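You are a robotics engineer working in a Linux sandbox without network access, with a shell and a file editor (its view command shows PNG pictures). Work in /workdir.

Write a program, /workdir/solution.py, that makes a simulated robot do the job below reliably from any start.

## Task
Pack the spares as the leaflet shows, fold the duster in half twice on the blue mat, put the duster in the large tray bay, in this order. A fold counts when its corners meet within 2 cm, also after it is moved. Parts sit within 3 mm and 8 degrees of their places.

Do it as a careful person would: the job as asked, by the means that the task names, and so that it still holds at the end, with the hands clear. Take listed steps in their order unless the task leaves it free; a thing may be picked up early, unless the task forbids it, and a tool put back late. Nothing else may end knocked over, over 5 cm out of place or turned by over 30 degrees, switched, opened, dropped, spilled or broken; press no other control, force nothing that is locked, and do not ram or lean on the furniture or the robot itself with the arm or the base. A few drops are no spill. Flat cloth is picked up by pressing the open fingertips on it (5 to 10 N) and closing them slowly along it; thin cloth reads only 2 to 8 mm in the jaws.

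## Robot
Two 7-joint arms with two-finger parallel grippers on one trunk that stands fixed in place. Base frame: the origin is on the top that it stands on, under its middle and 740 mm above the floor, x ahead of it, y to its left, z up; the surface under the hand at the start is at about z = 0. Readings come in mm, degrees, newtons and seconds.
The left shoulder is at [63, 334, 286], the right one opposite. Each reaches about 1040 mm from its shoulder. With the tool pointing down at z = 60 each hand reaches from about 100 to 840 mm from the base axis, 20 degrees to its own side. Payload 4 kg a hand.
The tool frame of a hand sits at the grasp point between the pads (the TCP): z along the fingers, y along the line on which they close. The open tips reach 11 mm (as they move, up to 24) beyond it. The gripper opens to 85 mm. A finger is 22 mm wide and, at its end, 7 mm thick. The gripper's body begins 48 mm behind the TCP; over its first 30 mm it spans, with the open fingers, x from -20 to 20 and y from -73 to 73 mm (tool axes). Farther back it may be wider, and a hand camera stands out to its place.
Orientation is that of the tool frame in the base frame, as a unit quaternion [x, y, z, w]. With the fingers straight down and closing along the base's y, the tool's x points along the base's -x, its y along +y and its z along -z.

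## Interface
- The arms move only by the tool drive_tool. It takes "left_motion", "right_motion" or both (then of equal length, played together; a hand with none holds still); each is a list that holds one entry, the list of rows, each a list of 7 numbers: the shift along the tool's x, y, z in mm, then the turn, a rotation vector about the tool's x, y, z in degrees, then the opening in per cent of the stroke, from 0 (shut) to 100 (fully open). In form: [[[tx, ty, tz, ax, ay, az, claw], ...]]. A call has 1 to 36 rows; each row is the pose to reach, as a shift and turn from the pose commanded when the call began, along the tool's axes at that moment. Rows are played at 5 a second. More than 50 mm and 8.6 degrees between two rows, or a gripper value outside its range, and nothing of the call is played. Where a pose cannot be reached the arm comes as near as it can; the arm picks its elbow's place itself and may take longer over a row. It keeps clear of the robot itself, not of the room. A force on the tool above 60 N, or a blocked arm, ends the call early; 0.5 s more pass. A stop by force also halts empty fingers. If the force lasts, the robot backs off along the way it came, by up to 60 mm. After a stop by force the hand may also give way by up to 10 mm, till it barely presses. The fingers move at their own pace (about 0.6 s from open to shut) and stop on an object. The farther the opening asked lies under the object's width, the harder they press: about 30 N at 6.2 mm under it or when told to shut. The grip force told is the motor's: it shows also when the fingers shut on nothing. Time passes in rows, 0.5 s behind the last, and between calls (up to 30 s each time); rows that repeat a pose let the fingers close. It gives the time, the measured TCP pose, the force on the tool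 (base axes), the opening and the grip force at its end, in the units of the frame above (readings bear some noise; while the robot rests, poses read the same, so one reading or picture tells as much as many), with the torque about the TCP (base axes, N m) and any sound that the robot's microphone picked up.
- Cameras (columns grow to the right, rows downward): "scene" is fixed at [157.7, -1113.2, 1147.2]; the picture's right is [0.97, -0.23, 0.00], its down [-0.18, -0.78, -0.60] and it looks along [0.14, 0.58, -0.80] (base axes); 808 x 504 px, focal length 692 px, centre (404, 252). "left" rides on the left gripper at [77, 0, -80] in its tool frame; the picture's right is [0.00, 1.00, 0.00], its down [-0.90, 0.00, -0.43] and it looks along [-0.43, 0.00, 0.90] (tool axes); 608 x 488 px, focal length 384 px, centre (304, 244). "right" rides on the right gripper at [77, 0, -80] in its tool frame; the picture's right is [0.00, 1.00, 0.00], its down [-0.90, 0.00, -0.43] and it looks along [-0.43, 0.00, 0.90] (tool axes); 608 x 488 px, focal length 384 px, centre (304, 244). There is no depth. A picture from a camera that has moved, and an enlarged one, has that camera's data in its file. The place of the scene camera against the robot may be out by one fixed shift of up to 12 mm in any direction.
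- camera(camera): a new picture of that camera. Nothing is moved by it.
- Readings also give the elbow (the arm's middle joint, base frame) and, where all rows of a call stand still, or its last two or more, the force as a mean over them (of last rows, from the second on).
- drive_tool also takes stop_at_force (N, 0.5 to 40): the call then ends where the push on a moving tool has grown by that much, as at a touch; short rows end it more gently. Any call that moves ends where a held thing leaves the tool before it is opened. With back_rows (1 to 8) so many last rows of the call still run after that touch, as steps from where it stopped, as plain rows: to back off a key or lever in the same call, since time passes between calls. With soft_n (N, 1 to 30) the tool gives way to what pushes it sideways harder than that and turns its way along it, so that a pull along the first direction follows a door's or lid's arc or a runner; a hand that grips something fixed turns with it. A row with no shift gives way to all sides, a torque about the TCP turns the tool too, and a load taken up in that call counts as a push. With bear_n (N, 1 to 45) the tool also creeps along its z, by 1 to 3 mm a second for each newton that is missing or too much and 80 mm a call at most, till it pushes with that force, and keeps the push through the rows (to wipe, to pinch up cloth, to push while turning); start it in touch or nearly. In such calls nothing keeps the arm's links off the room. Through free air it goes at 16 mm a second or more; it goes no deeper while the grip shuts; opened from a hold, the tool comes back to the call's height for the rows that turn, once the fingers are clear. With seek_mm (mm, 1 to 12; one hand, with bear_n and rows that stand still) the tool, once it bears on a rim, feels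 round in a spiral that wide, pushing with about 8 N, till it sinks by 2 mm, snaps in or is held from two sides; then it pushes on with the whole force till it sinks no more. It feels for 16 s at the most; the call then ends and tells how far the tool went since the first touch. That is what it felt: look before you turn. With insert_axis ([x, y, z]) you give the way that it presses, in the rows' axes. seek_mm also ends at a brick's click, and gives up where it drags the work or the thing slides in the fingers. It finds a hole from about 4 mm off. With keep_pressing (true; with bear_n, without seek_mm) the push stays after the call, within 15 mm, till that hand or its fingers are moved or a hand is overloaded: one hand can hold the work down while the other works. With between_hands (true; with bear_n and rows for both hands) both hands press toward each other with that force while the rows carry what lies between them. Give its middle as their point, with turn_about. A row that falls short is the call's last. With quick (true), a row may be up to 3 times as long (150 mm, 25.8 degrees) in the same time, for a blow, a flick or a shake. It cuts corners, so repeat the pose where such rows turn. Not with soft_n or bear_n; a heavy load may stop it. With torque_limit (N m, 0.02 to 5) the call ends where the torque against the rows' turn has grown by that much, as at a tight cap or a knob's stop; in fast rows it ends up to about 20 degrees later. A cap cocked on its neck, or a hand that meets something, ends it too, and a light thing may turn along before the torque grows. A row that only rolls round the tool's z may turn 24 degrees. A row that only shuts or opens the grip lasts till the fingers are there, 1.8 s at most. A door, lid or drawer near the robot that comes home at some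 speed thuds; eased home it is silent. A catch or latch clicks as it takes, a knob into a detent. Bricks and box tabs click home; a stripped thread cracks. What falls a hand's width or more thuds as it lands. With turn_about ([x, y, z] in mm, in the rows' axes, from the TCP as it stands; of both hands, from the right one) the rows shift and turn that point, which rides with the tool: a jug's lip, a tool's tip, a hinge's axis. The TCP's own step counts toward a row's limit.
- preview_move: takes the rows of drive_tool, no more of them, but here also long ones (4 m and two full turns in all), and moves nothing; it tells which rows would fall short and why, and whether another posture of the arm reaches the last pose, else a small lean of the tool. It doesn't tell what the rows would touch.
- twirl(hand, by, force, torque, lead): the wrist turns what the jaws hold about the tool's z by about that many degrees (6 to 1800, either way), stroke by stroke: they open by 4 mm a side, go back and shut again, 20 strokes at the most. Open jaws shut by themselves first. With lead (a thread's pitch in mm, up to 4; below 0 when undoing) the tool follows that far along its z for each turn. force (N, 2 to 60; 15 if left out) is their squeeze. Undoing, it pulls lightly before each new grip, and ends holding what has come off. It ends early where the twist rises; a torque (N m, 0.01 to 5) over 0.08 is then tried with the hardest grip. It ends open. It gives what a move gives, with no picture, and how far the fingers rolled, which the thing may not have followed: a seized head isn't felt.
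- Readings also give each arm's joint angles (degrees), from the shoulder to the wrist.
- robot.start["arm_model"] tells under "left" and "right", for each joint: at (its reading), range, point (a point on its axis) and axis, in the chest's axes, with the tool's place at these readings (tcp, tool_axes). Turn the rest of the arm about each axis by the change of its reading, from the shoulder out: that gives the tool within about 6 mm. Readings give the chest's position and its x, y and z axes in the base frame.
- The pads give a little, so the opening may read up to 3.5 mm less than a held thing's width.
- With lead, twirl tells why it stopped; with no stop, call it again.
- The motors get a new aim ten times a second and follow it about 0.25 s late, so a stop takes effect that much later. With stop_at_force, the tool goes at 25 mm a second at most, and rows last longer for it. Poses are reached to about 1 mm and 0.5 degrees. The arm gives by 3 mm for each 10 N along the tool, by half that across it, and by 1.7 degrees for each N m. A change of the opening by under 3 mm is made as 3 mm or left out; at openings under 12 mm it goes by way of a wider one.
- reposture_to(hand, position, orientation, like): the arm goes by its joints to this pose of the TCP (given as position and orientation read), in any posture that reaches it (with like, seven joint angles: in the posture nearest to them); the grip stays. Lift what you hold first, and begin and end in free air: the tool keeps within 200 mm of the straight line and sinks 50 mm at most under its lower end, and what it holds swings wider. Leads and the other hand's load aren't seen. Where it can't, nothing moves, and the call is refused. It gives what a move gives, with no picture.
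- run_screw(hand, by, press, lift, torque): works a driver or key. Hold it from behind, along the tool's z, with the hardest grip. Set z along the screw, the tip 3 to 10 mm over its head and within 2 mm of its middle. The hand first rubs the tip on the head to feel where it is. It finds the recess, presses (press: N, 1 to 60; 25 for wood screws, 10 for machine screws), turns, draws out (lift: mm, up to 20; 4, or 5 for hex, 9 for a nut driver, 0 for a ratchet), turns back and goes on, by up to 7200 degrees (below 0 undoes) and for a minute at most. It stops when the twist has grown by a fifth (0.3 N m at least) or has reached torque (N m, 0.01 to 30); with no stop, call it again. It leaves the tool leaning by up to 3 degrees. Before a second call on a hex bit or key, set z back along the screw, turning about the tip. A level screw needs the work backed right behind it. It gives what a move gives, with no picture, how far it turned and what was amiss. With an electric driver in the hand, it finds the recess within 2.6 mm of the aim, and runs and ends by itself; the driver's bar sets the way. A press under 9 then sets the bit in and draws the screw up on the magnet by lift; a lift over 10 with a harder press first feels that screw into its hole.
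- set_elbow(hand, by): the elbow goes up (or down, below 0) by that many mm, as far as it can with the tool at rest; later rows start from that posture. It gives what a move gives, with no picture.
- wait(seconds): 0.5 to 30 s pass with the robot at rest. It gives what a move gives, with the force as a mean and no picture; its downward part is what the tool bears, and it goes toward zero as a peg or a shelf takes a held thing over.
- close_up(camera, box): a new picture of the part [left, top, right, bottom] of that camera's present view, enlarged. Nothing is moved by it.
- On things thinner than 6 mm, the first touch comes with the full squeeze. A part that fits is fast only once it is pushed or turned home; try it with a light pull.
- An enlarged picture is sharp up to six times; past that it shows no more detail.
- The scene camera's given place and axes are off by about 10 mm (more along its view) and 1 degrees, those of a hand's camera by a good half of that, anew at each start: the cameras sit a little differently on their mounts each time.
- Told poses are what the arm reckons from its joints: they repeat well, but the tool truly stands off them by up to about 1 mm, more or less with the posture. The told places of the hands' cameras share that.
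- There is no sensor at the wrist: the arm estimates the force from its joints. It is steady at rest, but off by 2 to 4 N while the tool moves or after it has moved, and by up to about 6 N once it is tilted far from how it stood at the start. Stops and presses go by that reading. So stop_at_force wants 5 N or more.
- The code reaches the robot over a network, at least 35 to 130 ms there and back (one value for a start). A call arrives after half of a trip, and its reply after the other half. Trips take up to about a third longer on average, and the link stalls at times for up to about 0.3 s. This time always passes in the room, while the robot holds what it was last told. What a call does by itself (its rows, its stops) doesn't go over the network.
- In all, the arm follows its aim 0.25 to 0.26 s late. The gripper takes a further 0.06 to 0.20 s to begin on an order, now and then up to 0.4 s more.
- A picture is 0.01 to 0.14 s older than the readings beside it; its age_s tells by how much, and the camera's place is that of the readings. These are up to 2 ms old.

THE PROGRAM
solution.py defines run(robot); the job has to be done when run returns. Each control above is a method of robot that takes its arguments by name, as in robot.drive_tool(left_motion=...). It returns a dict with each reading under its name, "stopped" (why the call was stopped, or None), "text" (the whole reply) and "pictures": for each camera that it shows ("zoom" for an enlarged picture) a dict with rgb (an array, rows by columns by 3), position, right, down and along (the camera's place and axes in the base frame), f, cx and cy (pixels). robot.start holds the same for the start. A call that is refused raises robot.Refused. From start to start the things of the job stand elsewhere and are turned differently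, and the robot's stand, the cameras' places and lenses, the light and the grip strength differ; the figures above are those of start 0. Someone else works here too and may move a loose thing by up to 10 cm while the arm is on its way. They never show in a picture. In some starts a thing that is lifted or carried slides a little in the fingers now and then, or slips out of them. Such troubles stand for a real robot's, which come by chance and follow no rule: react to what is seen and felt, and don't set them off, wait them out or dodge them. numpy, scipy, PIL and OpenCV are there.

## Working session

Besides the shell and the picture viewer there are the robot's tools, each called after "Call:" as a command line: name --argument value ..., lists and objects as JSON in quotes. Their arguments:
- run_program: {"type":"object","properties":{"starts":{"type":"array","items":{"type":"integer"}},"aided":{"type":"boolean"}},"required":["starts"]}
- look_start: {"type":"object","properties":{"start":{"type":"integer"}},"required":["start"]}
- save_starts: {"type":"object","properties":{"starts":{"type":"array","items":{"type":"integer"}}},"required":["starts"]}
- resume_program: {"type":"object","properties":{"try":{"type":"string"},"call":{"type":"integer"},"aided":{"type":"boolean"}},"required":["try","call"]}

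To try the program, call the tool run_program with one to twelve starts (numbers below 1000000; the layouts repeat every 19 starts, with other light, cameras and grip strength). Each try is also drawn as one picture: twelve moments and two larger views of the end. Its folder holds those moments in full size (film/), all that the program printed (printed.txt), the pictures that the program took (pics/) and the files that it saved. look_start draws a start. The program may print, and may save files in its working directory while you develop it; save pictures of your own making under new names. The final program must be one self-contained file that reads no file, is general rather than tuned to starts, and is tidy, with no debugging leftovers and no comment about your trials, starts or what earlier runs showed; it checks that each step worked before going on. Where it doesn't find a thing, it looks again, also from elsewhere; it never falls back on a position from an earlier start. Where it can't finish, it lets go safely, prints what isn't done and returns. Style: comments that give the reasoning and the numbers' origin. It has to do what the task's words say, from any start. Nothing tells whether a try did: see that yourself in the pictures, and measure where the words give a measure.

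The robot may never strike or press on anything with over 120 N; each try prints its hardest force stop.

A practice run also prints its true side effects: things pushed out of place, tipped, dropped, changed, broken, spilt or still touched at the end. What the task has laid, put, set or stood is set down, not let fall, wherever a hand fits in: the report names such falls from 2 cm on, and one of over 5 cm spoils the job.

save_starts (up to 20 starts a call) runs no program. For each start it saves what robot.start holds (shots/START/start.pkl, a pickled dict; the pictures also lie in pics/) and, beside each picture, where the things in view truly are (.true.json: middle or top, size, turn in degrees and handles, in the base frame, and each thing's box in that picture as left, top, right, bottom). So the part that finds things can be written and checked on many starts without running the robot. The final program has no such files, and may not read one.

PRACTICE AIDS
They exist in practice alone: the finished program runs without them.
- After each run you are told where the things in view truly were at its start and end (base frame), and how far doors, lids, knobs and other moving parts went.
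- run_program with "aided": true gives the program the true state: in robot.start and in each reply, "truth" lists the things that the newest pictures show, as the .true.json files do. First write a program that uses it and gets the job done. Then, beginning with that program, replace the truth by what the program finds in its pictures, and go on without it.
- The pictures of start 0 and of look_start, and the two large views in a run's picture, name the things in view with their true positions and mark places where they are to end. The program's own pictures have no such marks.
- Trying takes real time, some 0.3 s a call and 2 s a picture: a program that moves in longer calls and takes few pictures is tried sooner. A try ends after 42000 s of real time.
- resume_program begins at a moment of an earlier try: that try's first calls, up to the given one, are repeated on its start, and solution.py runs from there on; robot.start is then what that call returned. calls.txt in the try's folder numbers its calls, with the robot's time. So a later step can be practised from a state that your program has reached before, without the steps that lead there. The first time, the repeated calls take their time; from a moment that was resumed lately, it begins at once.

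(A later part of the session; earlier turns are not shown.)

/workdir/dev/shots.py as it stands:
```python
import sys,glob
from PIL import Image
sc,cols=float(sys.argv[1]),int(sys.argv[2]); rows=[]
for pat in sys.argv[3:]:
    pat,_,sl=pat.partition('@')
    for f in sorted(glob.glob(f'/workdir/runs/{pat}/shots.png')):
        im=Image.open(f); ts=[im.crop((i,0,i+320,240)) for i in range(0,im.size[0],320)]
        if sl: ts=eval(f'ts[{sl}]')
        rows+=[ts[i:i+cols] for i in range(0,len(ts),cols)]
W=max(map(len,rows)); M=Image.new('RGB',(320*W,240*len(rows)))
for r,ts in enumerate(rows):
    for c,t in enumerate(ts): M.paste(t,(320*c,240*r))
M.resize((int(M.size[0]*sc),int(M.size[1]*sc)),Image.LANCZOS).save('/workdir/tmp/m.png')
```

Call:
run_program --starts '[0,1,2,3,4,5,6,7,13,14]' --aided true

```text
start 0: the program crashed; ended at 610 s after 259 calls; force stops 0; side effects: spares is still touched; picture: runs/143_start0/film.png
truly, at the start (base frame, mm): spares tray middle [389.0, -438.0, 12.0], turned -45.0 degrees; red wire nozzle middle [608.0, -462.0, 23.0], turned -26.0 degrees; yellow wire nozzle middle [434.0, -600.0, 23.0], turned -18.0 degrees; green wire nozzle middle [576.0, -572.0, 23.0], turned -57.0 degrees; spare sensor middle [660.0, -409.0, 23.0], turned -68.0 degrees; oil dropper middle [600.0, -630.0, 37.0], turned -82.0 degrees; grease pot middle [521.0, -691.0, 16.0], turned -14.0 degrees; test wire spool middle [541.0, -516.0, 17.0], turned -57.0 degrees; fuse pack middle [497.0, -552.0, 16.0], turned -34.0 degrees; duster middle [184.0, -192.0, 23.0], its own corners [[86.0, -217.0, 16.0], [173.0, -241.0, 5.0], [193.0, -240.0, 18.0], [220.0, -118.0, 4.0]], 24% lying open; blue mat top [159.0, -202.0, 3.0], turned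 -45.0 degrees; large tray bay top [344.0, -483.0, 4.0], turned -45.0 degrees; leaflet middle [567.0, -94.0, 133.0], turned -63.0 degrees
truly, at the end (base frame, mm): spares tray middle [389.0, -438.0, 12.0], turned -45.0 degrees; red wire nozzle middle [608.0, -462.0, 23.0], turned -26.0 degrees; yellow wire nozzle middle [434.0, -600.0, 23.0], turned -18.0 degrees; green wire nozzle middle [576.0, -572.0, 23.0], turned -57.0 degrees; spare sensor middle [660.0, -409.0, 23.0], turned -68.0 degrees; oil dropper middle [600.0, -630.0, 37.0], turned -82.0 degrees; grease pot middle [521.0, -691.0, 16.0], turned -14.0 degrees; test wire spool middle [541.0, -516.0, 17.0], turned -57.0 degrees; fuse pack middle [497.0, -552.0, 16.0], turned -34.0 degrees; duster middle [344.0, -474.0, 8.0], its own corners [[352.0, -563.0, 17.0], [336.0, -546.0, 30.0], [345.0, -565.0, 6.0], [339.0, -562.0, 12.0]], 26% lying open; blue mat top [159.0, -202.0, 3.0], turned -45.0 degrees
calibrated left [ 0.8 -2.7  7.1  0.1 -0.2  0.3] 247 0.12 [ 158.  -202.8    0. ] -45.07
Traceback (most recent call last):
  File "solution.py", line 5, in run
    try: F.fold_and_stow(); endscan(F)
                            ~~~~~~~^^^
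  File "/workdir/dev/st.py", line 49, in endscan
    z=probe(F,'right',bearing(inward)-90,[c+(d-7)*inward for d in ds],TRAY_FLOOR)
  File "/workdir/dev/st.py", line 38, in probe
    a.play({hand:[last]+r}); last=r[0]
    ~~~~~~^^^^^^^^^^^^^^^^^
  File "/workdir/dev/dv.py", line 50, in play
    ok=_play(s,rows,**o)
  File "/workdir/dev/main.py", line 529, in play
    self.now = self.robot.drive_tool(**self.motions(chunk), **options)
               ~~~~~~~~~~~~~~~~~~~~~^^^^^^^^^^^^^^^^^^^^^^^^^^^^^^^^^^
  File "/workdir/dev/dv.py", line 26, in f
    CALLS[0]+=1; r=a(*x,**y)
                   ~^^^^^^^^
Refused: row 2 steps farther than a row can; nothing moved

start 1: the program ran to its end; ended at 900 s after 336 calls; force stops 0; side effects: none; picture: runs/143_start1/film.png
truly, at the start (base frame, mm): spares tray middle [354.0, -403.0, 12.0], turned -45.0 degrees; red wire nozzle middle [577.0, -396.0, 23.0], turned -83.0 degrees; yellow wire nozzle middle [415.0, -602.0, 23.0], turned -61.0 degrees; green wire nozzle middle [588.0, -547.0, 23.0], turned -43.0 degrees; spare sensor middle [564.0, -450.0, 23.0], turned -37.0 degrees; oil dropper middle [628.0, -462.0, 37.0], turned -27.0 degrees; grease pot middle [480.0, -595.0, 16.0], turned -67.0 degrees; test wire spool middle [499.0, -496.0, 17.0], turned -12.0 degrees; fuse pack middle [359.0, -629.0, 16.0], turned -25.0 degrees; duster middle [148.0, -157.0, 23.0], its own corners [[51.0, -182.0, 16.0], [137.0, -205.0, 5.0], [158.0, -205.0, 18.0], [185.0, -83.0, 4.0]], 24% lying open; blue mat top [124.0, -166.0, 3.0], turned -45.0 degrees; large tray bay top [309.0, -448.0, 4.0], turned -45.0 degrees; leaflet middle [586.0, -112.0, 133.0], turned -34.0 degrees
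truly, at the end (base frame, mm): spares tray middle [354.0, -403.0, 12.0], turned -45.0 degrees; red wire nozzle middle [577.0, -396.0, 23.0], turned -83.0 degrees; yellow wire nozzle middle [415.0, -602.0, 23.0], turned -61.0 degrees; green wire nozzle middle [588.0, -547.0, 23.0], turned -43.0 degrees; spare sensor middle [564.0, -450.0, 23.0], turned -37.0 degrees; oil dropper middle [628.0, -462.0, 37.0], turned -27.0 degrees; grease pot middle [480.0, -595.0, 16.0], turned -67.0 degrees; test wire spool middle [499.0, -496.0, 17.0], turned -12.0 degrees; fuse pack middle [359.0, -629.0, 16.0], turned -25.0 degrees; duster middle [211.0, -38.0, 10.0], its own corners [[75.0, -51.0, 4.0], [228.0, 1.0, 30.0], [378.0, -140.0, 3.0], [219.0, 22.0, 5.0]], 44% lying open; blue mat top [124.0, -166.0, 3.0], turned -45.0 degrees; large tray bay top [309.0, -448.0, 4.0], turned -45.0 degrees; leaflet middle [540.0, -71.0, 134.0], turned -21.0 degrees
calibrated left [-1.9 -3.2 -2.5  0.7 -0.1  0.3] 186 0.14 [ 123.1 -165.9    0. ] -44.85
the duster could not be spread flat
900   held 3.6 2.4

start 2: the program crashed; ended at 602 s after 265 calls; force stops 0; side effects: none; picture: runs/143_start2/film.png
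truly, at the start (base frame, mm): spares tray middle [389.0, -438.0, 12.0], turned -45.0 degrees; red wire nozzle middle [576.0, -645.0, 23.0], turned -29.0 degrees; yellow wire nozzle middle [417.0, -675.0, 23.0], turned -8.0 degrees; green wire nozzle middle [534.0, -682.0, 23.0], turned -29.0 degrees; spare sensor middle [573.0, -487.0, 23.0], turned -34.0 degrees; oil dropper middle [662.0, -529.0, 37.0], turned -29.0 degrees; grease pot middle [477.0, -666.0, 16.0], turned -54.0 degrees; test wire spool middle [530.0, -533.0, 17.0], turned -51.0 degrees; fuse pack middle [505.0, -614.0, 16.0], turned -10.0 degrees; duster middle [184.0, -192.0, 23.0], its own corners [[86.0, -217.0, 16.0], [173.0, -241.0, 5.0], [193.0, -240.0, 18.0], [220.0, -118.0, 4.0]], 24% lying open; large tray bay top [344.0, -483.0, 4.0], turned -45.0 degrees; leaflet middle [563.0, -163.0, 133.0], turned -52.0 degrees
truly, at the end (base frame, mm): spares tray middle [389.0, -438.0, 12.0], turned -45.0 degrees; red wire nozzle middle [576.0, -645.0, 23.0], turned -29.0 degrees; yellow wire nozzle middle [417.0, -675.0, 23.0], turned -8.0 degrees; green wire nozzle middle [534.0, -682.0, 23.0], turned -29.0 degrees; spare sensor middle [573.0, -487.0, 23.0], turned -34.0 degrees; oil dropper middle [662.0, -529.0, 37.0], turned -29.0 degrees; grease pot middle [477.0, -666.0, 16.0], turned -54.0 degrees; test wire spool middle [530.0, -533.0, 17.0], turned -51.0 degrees; fuse pack middle [505.0, -614.0, 16.0], turned -10.0 degrees; duster middle [352.0, -466.0, 9.0], its own corners [[338.0, -554.0, 10.0], [332.0, -532.0, 20.0], [342.0, -562.0, 8.0], [335.0, -553.0, 10.0]], 27% lying open; blue mat top [159.0, -202.0, 3.0], turned -45.0 degrees
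calibrated left [-1.9 -0.3  1.6 -0.3  0.2 -0.5] 246 0.15 [ 159.  -203.7    0. ] -45.21
Traceback (most recent call last):
  File "solution.py", line 5, in run
    try: F.fold_and_stow(); endscan(F)
                            ~~~~~~~^^^
  File "/workdir/dev/st.py", line 49, in endscan
    z=probe(F,'right',bearing(inward)-90,[c+(d-7)*inward for d in ds],TRAY_FLOOR)
  File "/workdir/dev/st.py", line 38, in probe
    a.play({hand:[last]+r}); last=r[0]
    ~~~~~~^^^^^^^^^^^^^^^^^
  File "/workdir/dev/dv.py", line 50, in play
    ok=_play(s,rows,**o)
  File "/workdir/dev/main.py", line 529, in play
    self.now = self.robot.drive_tool(**self.motions(chunk), **options)
               ~~~~~~~~~~~~~~~~~~~~~^^^^^^^^^^^^^^^^^^^^^^^^^^^^^^^^^^
  File "/workdir/dev/dv.py", line 26, in f
    CALLS[0]+=1; r=a(*x,**y)
                   ~^^^^^^^^
Refused: row 2 steps farther than a row can; nothing moved

start 3: the program crashed; ended at 771 s after 328 calls; force stops 0; side effects: spares is still touched; picture: runs/143_start3/film.png
truly, at the start (base frame, mm): spares tray middle [389.0, -438.0, 12.0], turned -45.0 degrees; red wire nozzle middle [581.0, -627.0, 23.0], turned -62.0 degrees; yellow wire nozzle middle [387.0, -651.0, 23.0], turned -61.0 degrees; green wire nozzle middle [572.0, -583.0, 23.0], turned -32.0 degrees; spare sensor middle [640.0, -463.0, 23.0], turned -20.0 degrees; oil dropper middle [648.0, -558.0, 37.0], turned -32.0 degrees; grease pot middle [454.0, -704.0, 16.0], turned -15.0 degrees; test wire spool middle [543.0, -535.0, 17.0], turned -78.0 degrees; fuse pack middle [472.0, -638.0, 16.0], turned -56.0 degrees; duster middle [184.0, -192.0, 23.0], its own corners [[86.0, -217.0, 16.0], [173.0, -241.0, 5.0], [193.0, -240.0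, 18.0], [220.0, -118.0, 4.0]], 24% lying open; blue mat top [159.0, -201.0, 3.0], turned -45.0 degrees; large tray bay top [344.0, -483.0, 4.0], turned -45.0 degrees; leaflet middle [614.0, -139.0, 133.0], turned -54.0 degrees
truly, at the end (base frame, mm): spares tray middle [389.0, -438.0, 12.0], turned -45.0 degrees; red wire nozzle middle [581.0, -627.0, 23.0], turned -62.0 degrees; yellow wire nozzle middle [387.0, -651.0, 23.0], turned -61.0 degrees; green wire nozzle middle [572.0, -583.0, 23.0], turned -32.0 degrees; spare sensor middle [640.0, -463.0, 23.0], turned -20.0 degrees; oil dropper middle [648.0, -558.0, 37.0], turned -32.0 degrees; grease pot middle [454.0, -704.0, 16.0], turned -15.0 degrees; test wire spool middle [543.0, -535.0, 17.0], turned -78.0 degrees; fuse pack middle [472.0, -638.0, 16.0], turned -56.0 degrees; duster middle [344.0, -474.0, 9.0], its own corners [[352.0, -548.0, 10.0], [351.0, -536.0, 8.0], [364.0, -568.0, 13.0], [355.0, -552.0, 5.0]], 27% lying open; blue mat top [159.0, -201.0, 3.0], turned -45.0 degrees
calibrated left [ 1.7  0.3  8.4  0.7 -0.3 -0.4] 245 0.2 [ 158.9 -200.9    0. ] -45.05
Traceback (most recent call last):
  File "solution.py", line 5, in run
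    try: F.fold_and_stow(); endscan(F)
                            ~~~~~~~^^^
  File "/workdir/dev/st.py", line 49, in endscan
    z=probe(F,'right',bearing(inward)-90,[c+(d-7)*inward for d in ds],TRAY_FLOOR)
  File "/workdir/dev/st.py", line 38, in probe
    a.play({hand:[last]+r}); last=r[0]
    ~~~~~~^^^^^^^^^^^^^^^^^
  File "/workdir/dev/dv.py", line 50, in play
    ok=_play(s,rows,**o)
  File "/workdir/dev/main.py", line 529, in play
    self.now = self.robot.drive_tool(**self.motions(chunk), **options)
               ~~~~~~~~~~~~~~~~~~~~~^^^^^^^^^^^^^^^^^^^^^^^^^^^^^^^^^^
  File "/workdir/dev/dv.py", line 26, in f
    CALLS[0]+=1; r=a(*x,**y)
                   ~^^^^^^^^
Refused: row 2 steps farther than a row can; nothing moved

start 4: the program crashed; ended at 765 s after 322 calls; force stops 0; side effects: none; picture: runs/143_start4/film.png
truly, at the start (base frame, mm): spares tray middle [354.0, -403.0, 12.0], turned -45.0 degrees; red wire nozzle middle [575.0, -557.0, 23.0], turned -39.0 degrees; yellow wire nozzle middle [421.0, -592.0, 23.0], turned -28.0 degrees; green wire nozzle middle [384.0, -618.0, 23.0], turned -31.0 degrees; spare sensor middle [600.0, -439.0, 23.0], turned -41.0 degrees; oil dropper middle [596.0, -509.0, 37.0], turned -61.0 degrees; grease pot middle [436.0, -653.0, 16.0], turned -18.0 degrees; test wire spool middle [504.0, -490.0, 17.0], turned -46.0 degrees; fuse pack middle [447.0, -523.0, 16.0], turned -40.0 degrees; duster middle [148.0, -157.0, 23.0], its own corners [[51.0, -182.0, 16.0], [137.0, -205.0, 5.0], [158.0, -205.0, 18.0], [185.0, -83.0, 4.0]], 24% lying open; blue mat top [124.0, -166.0, 3.0], turned -45.0 degrees; large tray bay top [309.0, -448.0, 4.0], turned -45.0 degrees; leaflet middle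 [580.0, -166.0, 133.0], turned -54.0 degrees
truly, at the end (base frame, mm): spares tray middle [354.0, -403.0, 12.0], turned -45.0 degrees; red wire nozzle middle [575.0, -557.0, 23.0], turned -39.0 degrees; yellow wire nozzle middle [421.0, -592.0, 23.0], turned -28.0 degrees; green wire nozzle middle [384.0, -618.0, 23.0], turned -31.0 degrees; spare sensor middle [600.0, -439.0, 23.0], turned -41.0 degrees; oil dropper middle [596.0, -509.0, 37.0], turned -61.0 degrees; grease pot middle [436.0, -653.0, 16.0], turned -18.0 degrees; test wire spool middle [504.0, -490.0, 17.0], turned -46.0 degrees; fuse pack middle [447.0, -523.0, 16.0], turned -40.0 degrees; duster middle [312.0, -432.0, 10.0], its own corners [[290.0, -516.0, 14.0], [324.0, -494.0, 10.0], [261.0, -485.0, 5.0], [308.0, -530.0, 12.0]], 27% lying open; blue mat top [124.0, -166.0, 3.0], turned -45.0 degrees
calibrated left [ 3.  -3.9  3.8  0.1  0.2 -0.1] 223 0.15 [ 125.2 -168.4    0. ] -45.04
Traceback (most recent call last):
  File "solution.py", line 5, in run
    try: F.fold_and_stow(); endscan(F)
                            ~~~~~~~^^^
  File "/workdir/dev/st.py", line 49, in endscan
    z=probe(F,'right',bearing(inward)-90,[c+(d-7)*inward for d in ds],TRAY_FLOOR)
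  File "/workdir/dev/st.py", line 38, in probe
    a.play({hand:[last]+r}); last=r[0]
    ~~~~~~^^^^^^^^^^^^^^^^^
  File "/workdir/dev/dv.py", line 50, in play
    ok=_play(s,rows,**o)
  File "/workdir/dev/main.py", line 529, in play
    self.now = self.robot.drive_tool(**self.motions(chunk), **options)
               ~~~~~~~~~~~~~~~~~~~~~^^^^^^^^^^^^^^^^^^^^^^^^^^^^^^^^^^
  File "/workdir/dev/dv.py", line 26, in f
    CALLS[0]+=1; r=a(*x,**y)
                   ~^^^^^^^^
Refused: row 2 steps farther than a row can; nothing moved

start 5: the program crashed; ended at 512 s after 222 calls; force stops 0; side effects: spares is still touched; picture: runs/143_start5/film.png
truly, at the start (base frame, mm): spares tray middle [389.0, -438.0, 12.0], turned -45.0 degrees; red wire nozzle middle [598.0, -586.0, 23.0], turned -48.0 degrees; yellow wire nozzle middle [369.0, -655.0, 23.0], turned -57.0 degrees; green wire nozzle middle [518.0, -644.0, 23.0], turned -29.0 degrees; spare sensor middle [606.0, -453.0, 23.0], turned -54.0 degrees; oil dropper middle [685.0, -488.0, 37.0], turned -16.0 degrees; grease pot middle [466.0, -682.0, 16.0], turned -34.0 degrees; test wire spool middle [532.0, -559.0, 17.0], turned -41.0 degrees; fuse pack middle [566.0, -499.0, 16.0], turned -11.0 degrees; duster middle [184.0, -192.0, 23.0], its own corners [[86.0, -217.0, 16.0], [173.0, -241.0, 5.0], [193.0, -240.0, 18.0], [220.0, -118.0, 4.0]], 24% lying open; blue mat top [159.0, -201.0, 3.0], turned -45.0 degrees; large tray bay top [344.0, -483.0, 4.0], turned -45.0 degrees; leaflet middle [588.0, -138.0, 133.0], turned -33.0 degrees
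truly, at the end (base frame, mm): spares tray middle [389.0, -438.0, 12.0], turned -45.0 degrees; red wire nozzle middle [598.0, -586.0, 23.0], turned -48.0 degrees; yellow wire nozzle middle [369.0, -655.0, 23.0], turned -57.0 degrees; green wire nozzle middle [518.0, -644.0, 23.0], turned -29.0 degrees; spare sensor middle [606.0, -453.0, 23.0], turned -54.0 degrees; oil dropper middle [685.0, -488.0, 37.0], turned -16.0 degrees; grease pot middle [466.0, -682.0, 16.0], turned -34.0 degrees; test wire spool middle [532.0, -559.0, 17.0], turned -41.0 degrees; fuse pack middle [566.0, -499.0, 16.0], turned -11.0 degrees; duster middle [353.0, -471.0, 8.0], its own corners [[343.0, -562.0, 7.0], [330.0, -546.0, 17.0], [349.0, -562.0, 8.0], [339.0, -559.0, 7.0]], 26% lying open
calibrated left [ 2.9  0.7 -6.2  0.3 -0.2  0.4] 246 0.13 [ 160.4 -199.5    0. ] -44.89
Traceback (most recent call last):
  File "solution.py", line 5, in run
    try: F.fold_and_stow(); endscan(F)
                            ~~~~~~~^^^
  File "/workdir/dev/st.py", line 49, in endscan
    z=probe(F,'right',bearing(inward)-90,[c+(d-7)*inward for d in ds],TRAY_FLOOR)
  File "/workdir/dev/st.py", line 38, in probe
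    a.play({hand:[last]+r}); last=r[0]
    ~~~~~~^^^^^^^^^^^^^^^^^
  File "/workdir/dev/dv.py", line 50, in play
    ok=_play(s,rows,**o)
  File "/workdir/dev/main.py", line 529, in play
    self.now = self.robot.drive_tool(**self.motions(chunk), **options)
               ~~~~~~~~~~~~~~~~~~~~~^^^^^^^^^^^^^^^^^^^^^^^^^^^^^^^^^^
  File "/workdir/dev/dv.py", line 26, in f
    CALLS[0]+=1; r=a(*x,**y)
                   ~^^^^^^^^
Refused: row 2 steps farther than a row can; nothing moved

start 6: the program crashed; ended at 532 s after 232 calls; force stops 0; side effects: spares is still touched; picture: runs/143_start6/film.png
truly, at the start (base frame, mm): spares tray middle [389.0, -438.0, 12.0], turned -45.0 degrees; red wire nozzle middle [615.0, -474.0, 23.0], turned -31.0 degrees; yellow wire nozzle middle [413.0, -666.0, 23.0], turned -77.0 degrees; green wire nozzle middle [561.0, -465.0, 23.0], turned -75.0 degrees; spare sensor middle [615.0, -416.0, 23.0], turned -34.0 degrees; oil dropper middle [577.0, -654.0, 37.0], turned -20.0 degrees; grease pot middle [475.0, -701.0, 16.0], turned -46.0 degrees; test wire spool middle [552.0, -525.0, 17.0], turned -35.0 degrees; fuse pack middle [452.0, -638.0, 16.0], turned -69.0 degrees; duster middle [184.0, -192.0, 23.0], its own corners [[86.0, -217.0, 16.0], [173.0, -241.0, 5.0], [193.0, -240.0, 18.0], [220.0, -118.0, 4.0]], 24% lying open; blue mat top [159.0, -201.0, 3.0], turned -45.0 degrees; large tray bay top [344.0, -483.0, 4.0], turned -45.0 degrees; leaflet middle [606.0, -135.0, 133.0], turned -55.0 degrees
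truly, at the end (base frame, mm): spares tray middle [389.0, -438.0, 12.0], turned -45.0 degrees; red wire nozzle middle [615.0, -474.0, 23.0], turned -31.0 degrees; yellow wire nozzle middle [413.0, -666.0, 23.0], turned -77.0 degrees; green wire nozzle middle [561.0, -465.0, 23.0], turned -75.0 degrees; spare sensor middle [615.0, -416.0, 23.0], turned -34.0 degrees; oil dropper middle [577.0, -654.0, 37.0], turned -20.0 degrees; grease pot middle [475.0, -701.0, 16.0], turned -46.0 degrees; test wire spool middle [552.0, -525.0, 17.0], turned -35.0 degrees; fuse pack middle [452.0, -638.0, 16.0], turned -69.0 degrees; duster middle [349.0, -469.0, 9.0], its own corners [[346.0, -564.0, 5.0], [342.0, -557.0, 5.0], [345.0, -551.0, 5.0], [340.0, -556.0, 23.0]], 26% lying open; blue mat top [159.0, -201.0, 3.0], turned -45.0 degrees; large tray bay top [344.0, -483.0, 4.0], turned -45.0 degrees
calibrated left [ 1.2  5.3  7.9 -0.4 -0.  -0.4] 241 0.12 [ 158.4 -200.9    0. ] -44.8
Traceback (most recent call last):
  File "solution.py", line 5, in run
    try: F.fold_and_stow(); endscan(F)
                            ~~~~~~~^^^
  File "/workdir/dev/st.py", line 49, in endscan
    z=probe(F,'right',bearing(inward)-90,[c+(d-7)*inward for d in ds],TRAY_FLOOR)
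  File "/workdir/dev/st.py", line 38, in probe
    a.play({hand:[last]+r}); last=r[0]
    ~~~~~~^^^^^^^^^^^^^^^^^
  File "/workdir/dev/dv.py", line 50, in play
    ok=_play(s,rows,**o)
  File "/workdir/dev/main.py", line 529, in play
    self.now = self.robot.drive_tool(**self.motions(chunk), **options)
               ~~~~~~~~~~~~~~~~~~~~~^^^^^^^^^^^^^^^^^^^^^^^^^^^^^^^^^^
  File "/workdir/dev/dv.py", line 26, in f
    CALLS[0]+=1; r=a(*x,**y)
                   ~^^^^^^^^
Refused: row 2 steps farther than a row can; nothing moved

start 7: the program crashed; ended at 587 s after 245 calls; force stops 0; side effects: spares is still touched; picture: runs/143_start7/film.png
truly, at the start (base frame, mm): spares tray middle [354.0, -403.0, 12.0], turned -45.0 degrees; red wire nozzle middle [575.0, -561.0, 23.0], turned -18.0 degrees; yellow wire nozzle middle [359.0, -650.0, 23.0], turned -48.0 degrees; green wire nozzle middle [539.0, -516.0, 23.0], turned -22.0 degrees; spare sensor middle [571.0, -323.0, 23.0], turned -23.0 degrees; oil dropper middle [484.0, -583.0, 37.0], turned -52.0 degrees; grease pot middle [453.0, -638.0, 16.0], turned -64.0 degrees; test wire spool middle [504.0, -468.0, 17.0], turned -46.0 degrees; fuse pack middle [433.0, -551.0, 16.0], turned -58.0 degrees; duster middle [148.0, -157.0, 23.0], its own corners [[51.0, -182.0, 16.0], [137.0, -205.0, 5.0], [158.0, -205.0, 18.0], [185.0, -83.0, 4.0]], 24% lying open; blue mat top [124.0, -166.0, 3.0], turned -45.0 degrees; large tray bay top [309.0, -448.0, 4.0], turned -45.0 degrees; leaflet middle [614.0, -134.0, 133.0], turned -49.0 degrees
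truly, at the end (base frame, mm): spares tray middle [354.0, -403.0, 12.0], turned -45.0 degrees; red wire nozzle middle [575.0, -561.0, 23.0], turned -18.0 degrees; yellow wire nozzle middle [359.0, -650.0, 23.0], turned -48.0 degrees; green wire nozzle middle [539.0, -516.0, 23.0], turned -22.0 degrees; spare sensor middle [571.0, -323.0, 23.0], turned -23.0 degrees; oil dropper middle [484.0, -583.0, 37.0], turned -52.0 degrees; grease pot middle [453.0, -638.0, 16.0], turned -64.0 degrees; test wire spool middle [504.0, -468.0, 17.0], turned -46.0 degrees; fuse pack middle [433.0, -551.0, 16.0], turned -58.0 degrees; duster middle [313.0, -439.0, 9.0], its own corners [[317.0, -527.0, 5.0], [314.0, -528.0, 18.0], [318.0, -529.0, 16.0], [307.0, -505.0, 6.0]], 27% lying open; blue mat top [124.0, -166.0, 3.0], turned -45.0 degrees; large tray bay top [309.0, -448.0, 4.0], turned -45.0 degrees
calibrated left [-4.5 -3.3 -7.4 -0.2 -0.5  0.2] 227 0.12 [ 125.8 -165.9    0. ] -45.01
Traceback (most recent call last):
  File "solution.py", line 5, in run
    try: F.fold_and_stow(); endscan(F)
                            ~~~~~~~^^^
  File "/workdir/dev/st.py", line 49, in endscan
    z=probe(F,'right',bearing(inward)-90,[c+(d-7)*inward for d in ds],TRAY_FLOOR)
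  File "/workdir/dev/st.py", line 38, in probe
    a.play({hand:[last]+r}); last=r[0]
    ~~~~~~^^^^^^^^^^^^^^^^^
  File "/workdir/dev/dv.py", line 50, in play
    ok=_play(s,rows,**o)
  File "/workdir/dev/main.py", line 529, in play
    self.now = self.robot.drive_tool(**self.motions(chunk), **options)
               ~~~~~~~~~~~~~~~~~~~~~^^^^^^^^^^^^^^^^^^^^^^^^^^^^^^^^^^
  File "/workdir/dev/dv.py", line 26, in f
    CALLS[0]+=1; r=a(*x,**y)
                   ~^^^^^^^^
Refused: row 2 steps farther than a row can; nothing moved

start 13: the program crashed; ended at 747 s after 308 calls; force stops 0; side effects: spares is still touched; picture: runs/143_start13/film.png
truly, at the start (base frame, mm): spares tray middle [354.0, -403.0, 12.0], turned -45.0 degrees; red wire nozzle middle [559.0, -437.0, 23.0], turned -19.0 degrees; yellow wire nozzle middle [373.0, -596.0, 23.0], turned -33.0 degrees; green wire nozzle middle [507.0, -633.0, 23.0], turned -28.0 degrees; spare sensor middle [578.0, -351.0, 23.0], turned -45.0 degrees; oil dropper middle [514.0, -552.0, 37.0], turned -20.0 degrees; grease pot middle [398.0, -645.0, 16.0], turned -48.0 degrees; test wire spool middle [493.0, -475.0, 17.0], turned -36.0 degrees; fuse pack middle [449.0, -601.0, 16.0], turned -58.0 degrees; duster middle [148.0, -157.0, 23.0], its own corners [[51.0, -182.0, 16.0], [137.0, -205.0, 5.0], [158.0, -205.0, 18.0], [185.0, -83.0, 4.0]], 24% lying open; blue mat top [124.0, -166.0, 3.0], turned -45.0 degrees; large tray bay top [309.0, -448.0, 4.0], turned -45.0 degrees; leaflet middle [603.0, -146.0, 133.0], turned -39.0 degrees
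truly, at the end (base frame, mm): spares tray middle [354.0, -403.0, 12.0], turned -45.0 degrees; red wire nozzle middle [559.0, -437.0, 23.0], turned -19.0 degrees; yellow wire nozzle middle [373.0, -596.0, 23.0], turned -33.0 degrees; green wire nozzle middle [507.0, -633.0, 23.0], turned -28.0 degrees; spare sensor middle [578.0, -351.0, 23.0], turned -45.0 degrees; oil dropper middle [514.0, -552.0, 37.0], turned -20.0 degrees; grease pot middle [398.0, -645.0, 16.0], turned -48.0 degrees; test wire spool middle [493.0, -475.0, 17.0], turned -36.0 degrees; fuse pack middle [449.0, -601.0, 16.0], turned -58.0 degrees; duster middle [324.0, -436.0, 9.0], its own corners [[319.0, -526.0, 18.0], [301.0, -519.0, 10.0], [309.0, -525.0, 5.0], [305.0, -516.0, 11.0]], 26% lying open; blue mat top [124.0, -166.0, 3.0], turned -45.0 degrees
calibrated left [-0.4 -3.4 -1.   0.5 -0.3  0.4] 225 0.11 [ 125.3 -166.     0. ] -45.01
Traceback (most recent call last):
  File "solution.py", line 5, in run
    try: F.fold_and_stow(); endscan(F)
                            ~~~~~~~^^^
  File "/workdir/dev/st.py", line 49, in endscan
    z=probe(F,'right',bearing(inward)-90,[c+(d-7)*inward for d in ds],TRAY_FLOOR)
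  File "/workdir/dev/st.py", line 38, in probe
    a.play({hand:[last]+r}); last=r[0]
    ~~~~~~^^^^^^^^^^^^^^^^^
  File "/workdir/dev/dv.py", line 50, in play
    ok=_play(s,rows,**o)
  File "/workdir/dev/main.py", line 529, in play
    self.now = self.robot.drive_tool(**self.motions(chunk), **options)
               ~~~~~~~~~~~~~~~~~~~~~^^^^^^^^^^^^^^^^^^^^^^^^^^^^^^^^^^
  File "/workdir/dev/dv.py", line 26, in f
    CALLS[0]+=1; r=a(*x,**y)
                   ~^^^^^^^^
Refused: row 2 steps farther than a row can; nothing moved

start 14: the program ran to its end; ended at 669 s after 299 calls; force stops 0; side effects: none; picture: runs/143_start14/film.png
truly, at the start (base frame, mm): spares tray middle [354.0, -403.0, 12.0], turned -45.0 degrees; red wire nozzle middle [533.0, -618.0, 23.0], turned -32.0 degrees; yellow wire nozzle middle [360.0, -636.0, 23.0], turned -33.0 degrees; green wire nozzle middle [491.0, -592.0, 23.0], turned -45.0 degrees; spare sensor middle [532.0, -480.0, 23.0], turned -50.0 degrees; oil dropper middle [661.0, -452.0, 37.0], turned -53.0 degrees; grease pot middle [431.0, -642.0, 16.0], turned -54.0 degrees; test wire spool middle [595.0, -417.0, 17.0], turned -19.0 degrees; fuse pack middle [493.0, -501.0, 16.0], turned -59.0 degrees; duster middle [148.0, -157.0, 23.0], its own corners [[51.0, -182.0, 16.0], [137.0, -205.0, 5.0], [158.0, -205.0, 18.0], [185.0, -83.0, 4.0]], 24% lying open; blue mat top [124.0, -166.0, 3.0], turned -45.0 degrees; large tray bay top [309.0, -448.0, 4.0], turned -45.0 degrees; leaflet middle [593.0, -137.0, 133.0], turned -58.0 degrees
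truly, at the end (base frame, mm): spares tray middle [354.0, -403.0, 12.0], turned -45.0 degrees; red wire nozzle middle [533.0, -618.0, 23.0], turned -32.0 degrees; yellow wire nozzle middle [360.0, -636.0, 23.0], turned -33.0 degrees; green wire nozzle middle [491.0, -592.0, 23.0], turned -45.0 degrees; spare sensor middle [532.0, -480.0, 23.0], turned -50.0 degrees; oil dropper middle [661.0, -452.0, 37.0], turned -53.0 degrees; grease pot middle [431.0, -642.0, 16.0], turned -54.0 degrees; test wire spool middle [595.0, -417.0, 17.0], turned -19.0 degrees; fuse pack middle [493.0, -501.0, 16.0], turned -59.0 degrees; duster middle [189.0, -127.0, 5.0], its own corners [[193.0, 63.0, 1.0], [380.0, -135.0, 14.0], [181.0, -318.0, 4.0], [10.0, -124.0, 4.0]], 99% lying open; blue mat top [124.0, -166.0, 3.0], turned -45.0 degrees; large tray bay top [309.0, -448.0, 4.0], turned -45.0 degrees; leaflet middle [593.0, -137.0, 133.0], turned -58.0 degrees
calibrated left [ 1.6  1.1  2.6 -0.3 -0.3  0.2] 218 0.11 [ 124.7 -165.     0. ] -45.03
the duster could not be spread flat
669   held 2.6 1.6
```

```bash
cd /workdir; ls runs | tail -12; for s in 0 2 3 4 5 6 7 13; do echo "== $s"; awk '/FLAT/{p=1} p' runs/143_start$s/log.txt | grep -E "FLAT|corner|shoved|raised|held|turned|smoothed|tip|truth|no " | sed -E "s/  */ /g; s/\[ /[/g; s/ \]/]/g; s/\.[0-9]*\]/]/g; s/^\[[0-9]*\] //" | cut -c1-110; done
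```

```text
141_start0
142_start0
143_start0
143_start1
143_start13
143_start14
143_start2
143_start3
143_start4
143_start5
143_start6
143_start7
== 0
FLAT 388 144,-74,11 160,194,5 -105,216,1 -130,-54,4 |382
held 2 2.5
truth 170,158,9 170,148,4 -105,156,10 -103,157,11 |276 0.51
corner 0 [167.9 157] [170. 156] 170,148,4 170,158,6 -105,158,8 -105,157,7 |275
corner 1 [-102.4 156] [-104.9 154] 170,148,4 170,158,6 -105,158,8 -105,157,7 |275
truth 170,158,6 170,148,4 -105,157,7 -105,158,8 |275 0.52
shoved 50 0.99 3.1 3.1
raised 3.1 0 113,144,38 114,155,51 -98,162,8 -105,157,8 |223
held 3.1 -50,142,23 -57,154,33 -98,162,9 -105,156,8 |59
turned -76,146,26 -101,156,22 -98,162,8 -105,157,6 |37
smoothed -87,155,20 -105,156,19 -98,162,7 -105,157,6 |23
truth -107,156,17 -87,156,19 -105,157,6 -98,162,7 |22 0.27
corner 1 [-82. 153] [-106.2 152] -87,156,19 -107,156,17 -98,162,7 -105,157,6 |22
shoved 60 1.06 6.7 3.9
raised 3.9 0 -50,117,96 -55,109,66 -48,116,59 -54,107,52 |45
held 3.9 367,-104,58 372,-106,29 365,-114,22 374,-107,15 |44
tip open 388,-134,47 405,-133,33 392,-142,19 405,-140,19 |33
tip pressed 369,-116,31 392,-117,17 382,-126,12 388,-123,6 |33
truth 392,-117,17 369,-116,31 388,-123,6 382,-126,12 |33 0.26
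truth 392,-117,17 369,-116,31 388,-123,6 382,-126,12 |33 0.26
== 2
FLAT 368 151,-71,4 161,200,4 -104,202,5 -121,-71,4 |392
held 2.5 9.7
truth 171,162,4 167,146,5 -107,158,9 -105,159,9 |278 0.5
corner 0 [170.7 160] [169.3 162] 167,146,6 169,165,4 -106,161,9 -107,158,8 |276
corner 1 [-104.1 157] [-105.1 155] 167,146,6 169,165,4 -106,161,9 -107,158,8 |276
truth 169,165,4 167,146,6 -107,158,8 -106,161,9 |276 0.5
shoved 50 0.89 6.5 6.1
shoved 59 0.89 6.5 6.5
shoved 66 0.89 3.6 3.2
raised 3.2 0 94,134,43 105,162,61 -100,164,8 -107,158,9 |218
held 3.2 -34,132,26 -47,166,28 -100,164,8 -107,158,9 |80
turned -60,150,23 -97,164,22 -100,166,8 -107,158,8 |50
smoothed -79,160,18 -102,166,10 -100,166,8 -107,158,8 |30
truth -102,166,9 -78,161,16 -107,158,8 -100,166,8 |30 0.27
corner 1 [-75.5 158] [-105.6 156] -78,161,16 -102,166,9 -100,166,8 -107,158,8 |30
shoved 60 1.06 8.3 7.6
shoved 69 1.06 7.2 6.8
raised 4.3 0 -33,120,81 -43,113,74 -45,111,75 -55,101,77 |29
held 4.3 352,-107,45 361,-104,39 363,-102,39 370,-94,42 |23
tip open 381,-136,21 400,-144,14 395,-142,15 407,-144,9 |29
tip pressed 355,-109,20 375,-120,10 372,-121,10 383,-123,8 |34
truth 375,-120,10 355,-109,20 383,-123,8 372,-121,10 |34 0.27
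truth 375,-120,10 355,-109,20 383,-123,8 372,-121,10 |34 0.27
== 3
FLAT 543 157,-77,4 150,180,17 -100,207,10 -117,-61,16 |383
held 2 2
truth 168,149,14 151,139,20 -105,152,24 -107,158,4 |275 0.5
corner 0 [160.3 146] [166.5 150] 168,151,12 150,142,18 -110,153,16 -107,157,4 |277
corner 1 [-108.5 150] [-106.3 157] 168,151,12 150,142,18 -110,153,16 -107,157,4 |277
truth 168,151,12 150,142,18 -110,153,16 -107,157,4 |277 0.52
shoved 50 1.89 8.8 7.5
shoved 59 1.89 7.2 7.2
shoved 66 1.89 6.5 6.5
raised 6 0 77,139,56 79,125,65 -106,157,18 -107,157,4 |198
held 4.5 -54,139,29 -63,125,35 -106,155,19 -107,157,4 |63
turned -73,151,20 -86,143,9 -107,158,16 -107,157,4 |39
smoothed -89,158,12 -86,143,8 -107,160,10 -107,157,4 |27
truth -88,160,10 -85,143,8 -107,160,9 -107,157,4 |28 0.27
corner 1 [-90. 160] [-108.2 159] -88,160,10 -85,143,8 -107,160,9 -107,157,4 |28
shoved 60 1.26 6.5 5.2
raised 5.2 0 -53,118,82 -57,108,63 -58,107,58 -58,106,49 |35
held 5.2 372,-110,48 377,-106,26 379,-107,21 381,-106,12 |37
tip open 406,-131,27 399,-121,16 415,-133,9 403,-127,5 |23
tip pressed 382,-109,10 373,-101,8 405,-114,13 387,-109,5 |35
truth 382,-109,10 373,-101,8 405,-114,13 387,-109,5 |35 0.27
truth 382,-109,10 373,-101,8 405,-114,13 387,-109,5 |35 0.27
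== 4
FLAT 527 149,-57,10 156,212,5 -110,216,1 -126,-57,4 |390
held 1.9 2.3
truth 172,147,7 166,128,13 -87,150,6 -97,156,4 |270 0.46
corner 0 [173.2 155] [172.2 156] 162,126,10 171,157,6 -100,159,4 -100,140,6 |271
corner 1 [-96.8 158] [-96.3 159] 162,126,10 171,157,6 -100,159,4 -100,140,6 |271
truth 171,157,6 162,126,10 -100,140,6 -100,159,4 |271 0.47
shoved 50 1.29 6.8 6.5
shoved 59 1.29 7.6 7.2
shoved 66 1.29 6.8 6.8
raised 6.1 0 89,120,57 108,147,57 -99,159,4 -99,141,6 |214
held 6.1 -52,121,31 -47,157,38 -99,159,4 -99,141,5 |66
turned -107,115,29 -127,151,40 -149,147,4 -113,141,4 |58
smoothed -134,125,16 -141,150,19 -164,144,4 -109,148,4 |55
truth -141,152,12 -135,127,11 -109,148,4 -165,142,4 |57 0.27
corner 1 [-131.3 122] [-161.4 141] -135,127,11 -141,152,12 -165,142,4 -109,148,4 |57
shoved 60 1.66 4.9 4.9
raised 4.9 0 -100,105,72 -88,130,79 -100,107,44 -106,149,4 |82
held 4.9 377,-99,35 354,-123,43 377,-111,8 345,-154,5 |71
tip open 396,-123,20 384,-152,25 396,-134,5 345,-154,5 |62
tip pressed 371,-89,10 362,-129,14 385,-126,12 320,-128,5 |65
truth 362,-129,14 371,-89,10 320,-128,5 385,-126,12 |65 0.27
truth 362,-129,14 371,-89,10 320,-128,5 385,-126,12 |65 0.27
== 5
FLAT 286 167,-56,4 162,221,5 -108,209,1 -103,-64,4 |389
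held 2 2
truth 174,156,13 169,152,6 -105,154,9 -97,159,8 |279 0.5
corner 0 [171.3 158] [170.6 159] 169,152,5 173,157,11 -99,159,9 -105,154,9 |278
corner 1 [-99.3 159] [-105.4 156] 169,152,5 173,157,11 -99,159,9 -105,154,9 |278
truth 173,157,11 169,152,5 -105,154,9 -99,159,9 |278 0.5
shoved 50 0.79 6.4 6.4
shoved 59 0.79 3.2 3.2
raised 3.2 0 96,146,47 102,153,48 -97,160,9 -105,154,10 |211
held 3.2 -49,147,28 -51,155,28 -97,160,9 -105,154,10 |59
turned -81,149,21 -104,153,16 -99,161,9 -105,154,9 |27
smoothed -83,158,16 -101,155,11 -98,160,9 -105,154,9 |23
truth -101,157,9 -83,159,17 -106,155,9 -98,160,8 |24 0.26
corner 1 [-83.7 158] [-105.4 156] -83,159,17 -101,157,9 -98,160,8 -106,155,9 |24
shoved 60 1.16 4.4 4.4
raised 4.4 0 -42,130,81 -53,112,66 -47,116,60 -53,110,59 |32
held 4 358,-122,41 372,-112,29 368,-117,22 375,-112,22 |27
tip open 387,-150,27 406,-147,12 396,-149,14 409,-144,10 |28
tip pressed 365,-126,17 385,-128,7 380,-129,7 389,-124,8 |26
truth 385,-128,7 365,-126,17 389,-124,8 380,-129,7 |26 0.26
truth 385,-128,7 365,-126,17 389,-124,8 380,-129,7 |26 0.26
== 6
FLAT 309 160,-68,6 155,198,4 -117,198,1 -97,-73,16 |384
held 2 2
truth 170,157,5 -103,154,18 -89,153,4 169,154,4 |273 0.49
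corner 0 [166.2 158] [168.1 156] 169,154,4 171,158,5 -105,156,6 -101,156,4 |276
corner 1 [-105.5 156] [-106.4 155] 169,154,4 171,158,5 -105,156,6 -101,156,4 |276
truth 171,158,5 -105,156,6 -101,156,4 169,154,4 |276 0.5
shoved 50 0.59 8.2 7.1
shoved 59 0.59 3.7 3.1
raised 3.1 0 96,150,40 98,155,47 -99,160,6 -101,156,4 |203
held 3.1 -41,150,26 -49,155,29 -99,160,6 -101,156,4 |64
turned -64,155,25 -100,154,21 -99,161,7 -101,156,4 |42
smoothed -100,160,23 -104,161,12 -99,161,4 -101,157,4 |19
truth -105,162,9 -99,161,4 -101,157,4 -94,164,18 |17 0.25
corner 1 [-99.2 160] [-107.3 160] -94,164,18 -105,162,9 -99,161,4 -101,157,4 |17
shoved 60 1.16 7.5 6.5
raised 6.5 0 -53,117,98 -58,112,57 -55,114,50 -59,109,53 |48
held 6.1 366,-103,58 373,-111,18 371,-113,12 374,-109,14 |47
tip open 402,-145,27 407,-147,5 400,-145,5 398,-137,5 |23
tip pressed 379,-124,23 389,-125,5 381,-123,5 379,-117,5 |21
truth 389,-125,5 381,-123,5 379,-117,5 379,-124,23 |21 0.26
truth 389,-125,5 381,-123,5 379,-117,5 379,-124,23 |21 0.26
== 7
FLAT 366 171,-62,4 159,212,1 -109,212,1 -99,-59,4 |392
held 2 2
truth -109,156,19 161,156,5 174,153,4 -98,144,16 |283 0.5
corner 0 [165.2 156] [175.8 154] 174,153,4 162,156,4 -109,158,9 -99,156,7 |283
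corner 1 [-106.9 159] [-105.7 159] 174,153,4 162,156,4 -109,158,9 -99,156,7 |283
truth -109,158,9 162,156,4 174,153,4 -99,156,7 |283 0.5
shoved 50 0.89 4.7 3.1
raised 3.1 0 122,137,53 125,144,52 -107,159,10 -99,156,7 |235
held 3.1 -56,139,35 -54,146,36 -107,159,11 -99,156,8 |59
turned -103,156,30 -108,155,23 -112,158,5 -99,156,4 |27
smoothed -109,161,19 -112,160,18 -112,158,5 -99,156,4 |19
truth -112,158,5 -112,161,16 -109,164,18 -99,156,4 |19 0.27
corner 1 [-108.2 162] [-110.1 161] -109,164,18 -112,161,16 -112,158,5 -99,156,4 |19
shoved 60 1.26 5.9 5.5
raised 3.9 0 -65,113,91 -67,110,70 -64,108,51 -59,113,53 |40
held 3.9 375,-102,53 376,-106,33 377,-108,14 372,-113,16 |40
tip open 411,-139,35 406,-137,31 407,-138,7 394,-133,15 |28
tip pressed 393,-121,16 389,-123,18 391,-120,5 368,-112,7 |28
truth 391,-120,5 389,-123,18 393,-121,16 368,-112,7 |28 0.27
truth 391,-120,5 389,-123,18 393,-121,16 368,-112,7 |28 0.27
== 13
FLAT 510 164,-68,4 172,207,1 -99,210,5 -110,-58,6 |387
held 2 2
truth 166,159,5 -106,155,17 -110,156,8 165,157,4 |276 0.49
corner 0 [165.3 160] [167.3 159] 165,157,4 167,160,5 -107,156,15 -110,156,6 |277
corner 1 [-108.2 157] [-109.1 156] 165,157,4 167,160,5 -107,156,15 -110,156,6 |277
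truth 167,160,5 -107,156,15 -110,156,6 165,157,4 |277 0.49
shoved 50 1.49 8 7.2
shoved 59 1.49 8.8 8.8
shoved 66 1.49 6.4 6
raised 3.6 0 78,137,67 80,156,69 -98,162,14 -110,156,6 |200
held 3.2 -65,136,35 -65,155,42 -98,162,13 -110,156,5 |58
turned -99,143,10 -108,154,21 -101,162,10 -111,157,4 |20
smoothed -104,155,9 -116,154,16 -100,163,9 -111,157,4 |20
truth -115,155,16 -100,163,9 -111,157,4 -104,157,9 |19 0.26
corner 1 [-101.8 158] [-115.6 152] -104,157,9 -115,155,16 -100,163,9 -111,157,4 |19
shoved 60 0.86 7.2 6.4
raised 5.6 0 -57,117,72 -65,112,83 -54,119,57 -60,109,47 |36
held 5.6 370,-111,39 377,-102,51 366,-118,25 375,-111,14 |38
tip open 394,-140,20 411,-138,29 387,-140,20 397,-141,5 |28
tip pressed 375,-120,11 392,-118,18 374,-125,10 384,-124,5 |21
truth 392,-118,18 374,-125,10 384,-124,5 375,-120,11 |21 0.26
truth 392,-118,18 374,-125,10 384,-124,5 375,-120,11 |21 0.26
```

```bash
cd /workdir; for s in 0 1 2 3 4 5 6 7 13 14; do echo $s $(stat -c %y runs/143_start$s/pics/000_left.png runs/143_start$s/log.txt runs/143_start$s/film.png | cut -c12-19); done; python3 dev/shots.py 0.72 6 '143_start0' '143_start2' '143_start5' '143_start6' '143_start7' '143_start13'
```

```text
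0 00:00:00 09:17:43 00:00:00
1 00:00:00 09:50:22 00:00:00
2 00:00:00 09:19:39 00:00:00
3 00:00:00 09:24:25 00:00:00
4 00:00:00 09:25:07 00:00:00
5 00:00:00 09:14:49 00:00:00
6 00:00:00 09:14:17 00:00:00
7 00:00:00 09:19:10 00:00:00
13 00:00:00 09:22:36 00:00:00
14 00:00:00 09:17:37 00:00:00
```

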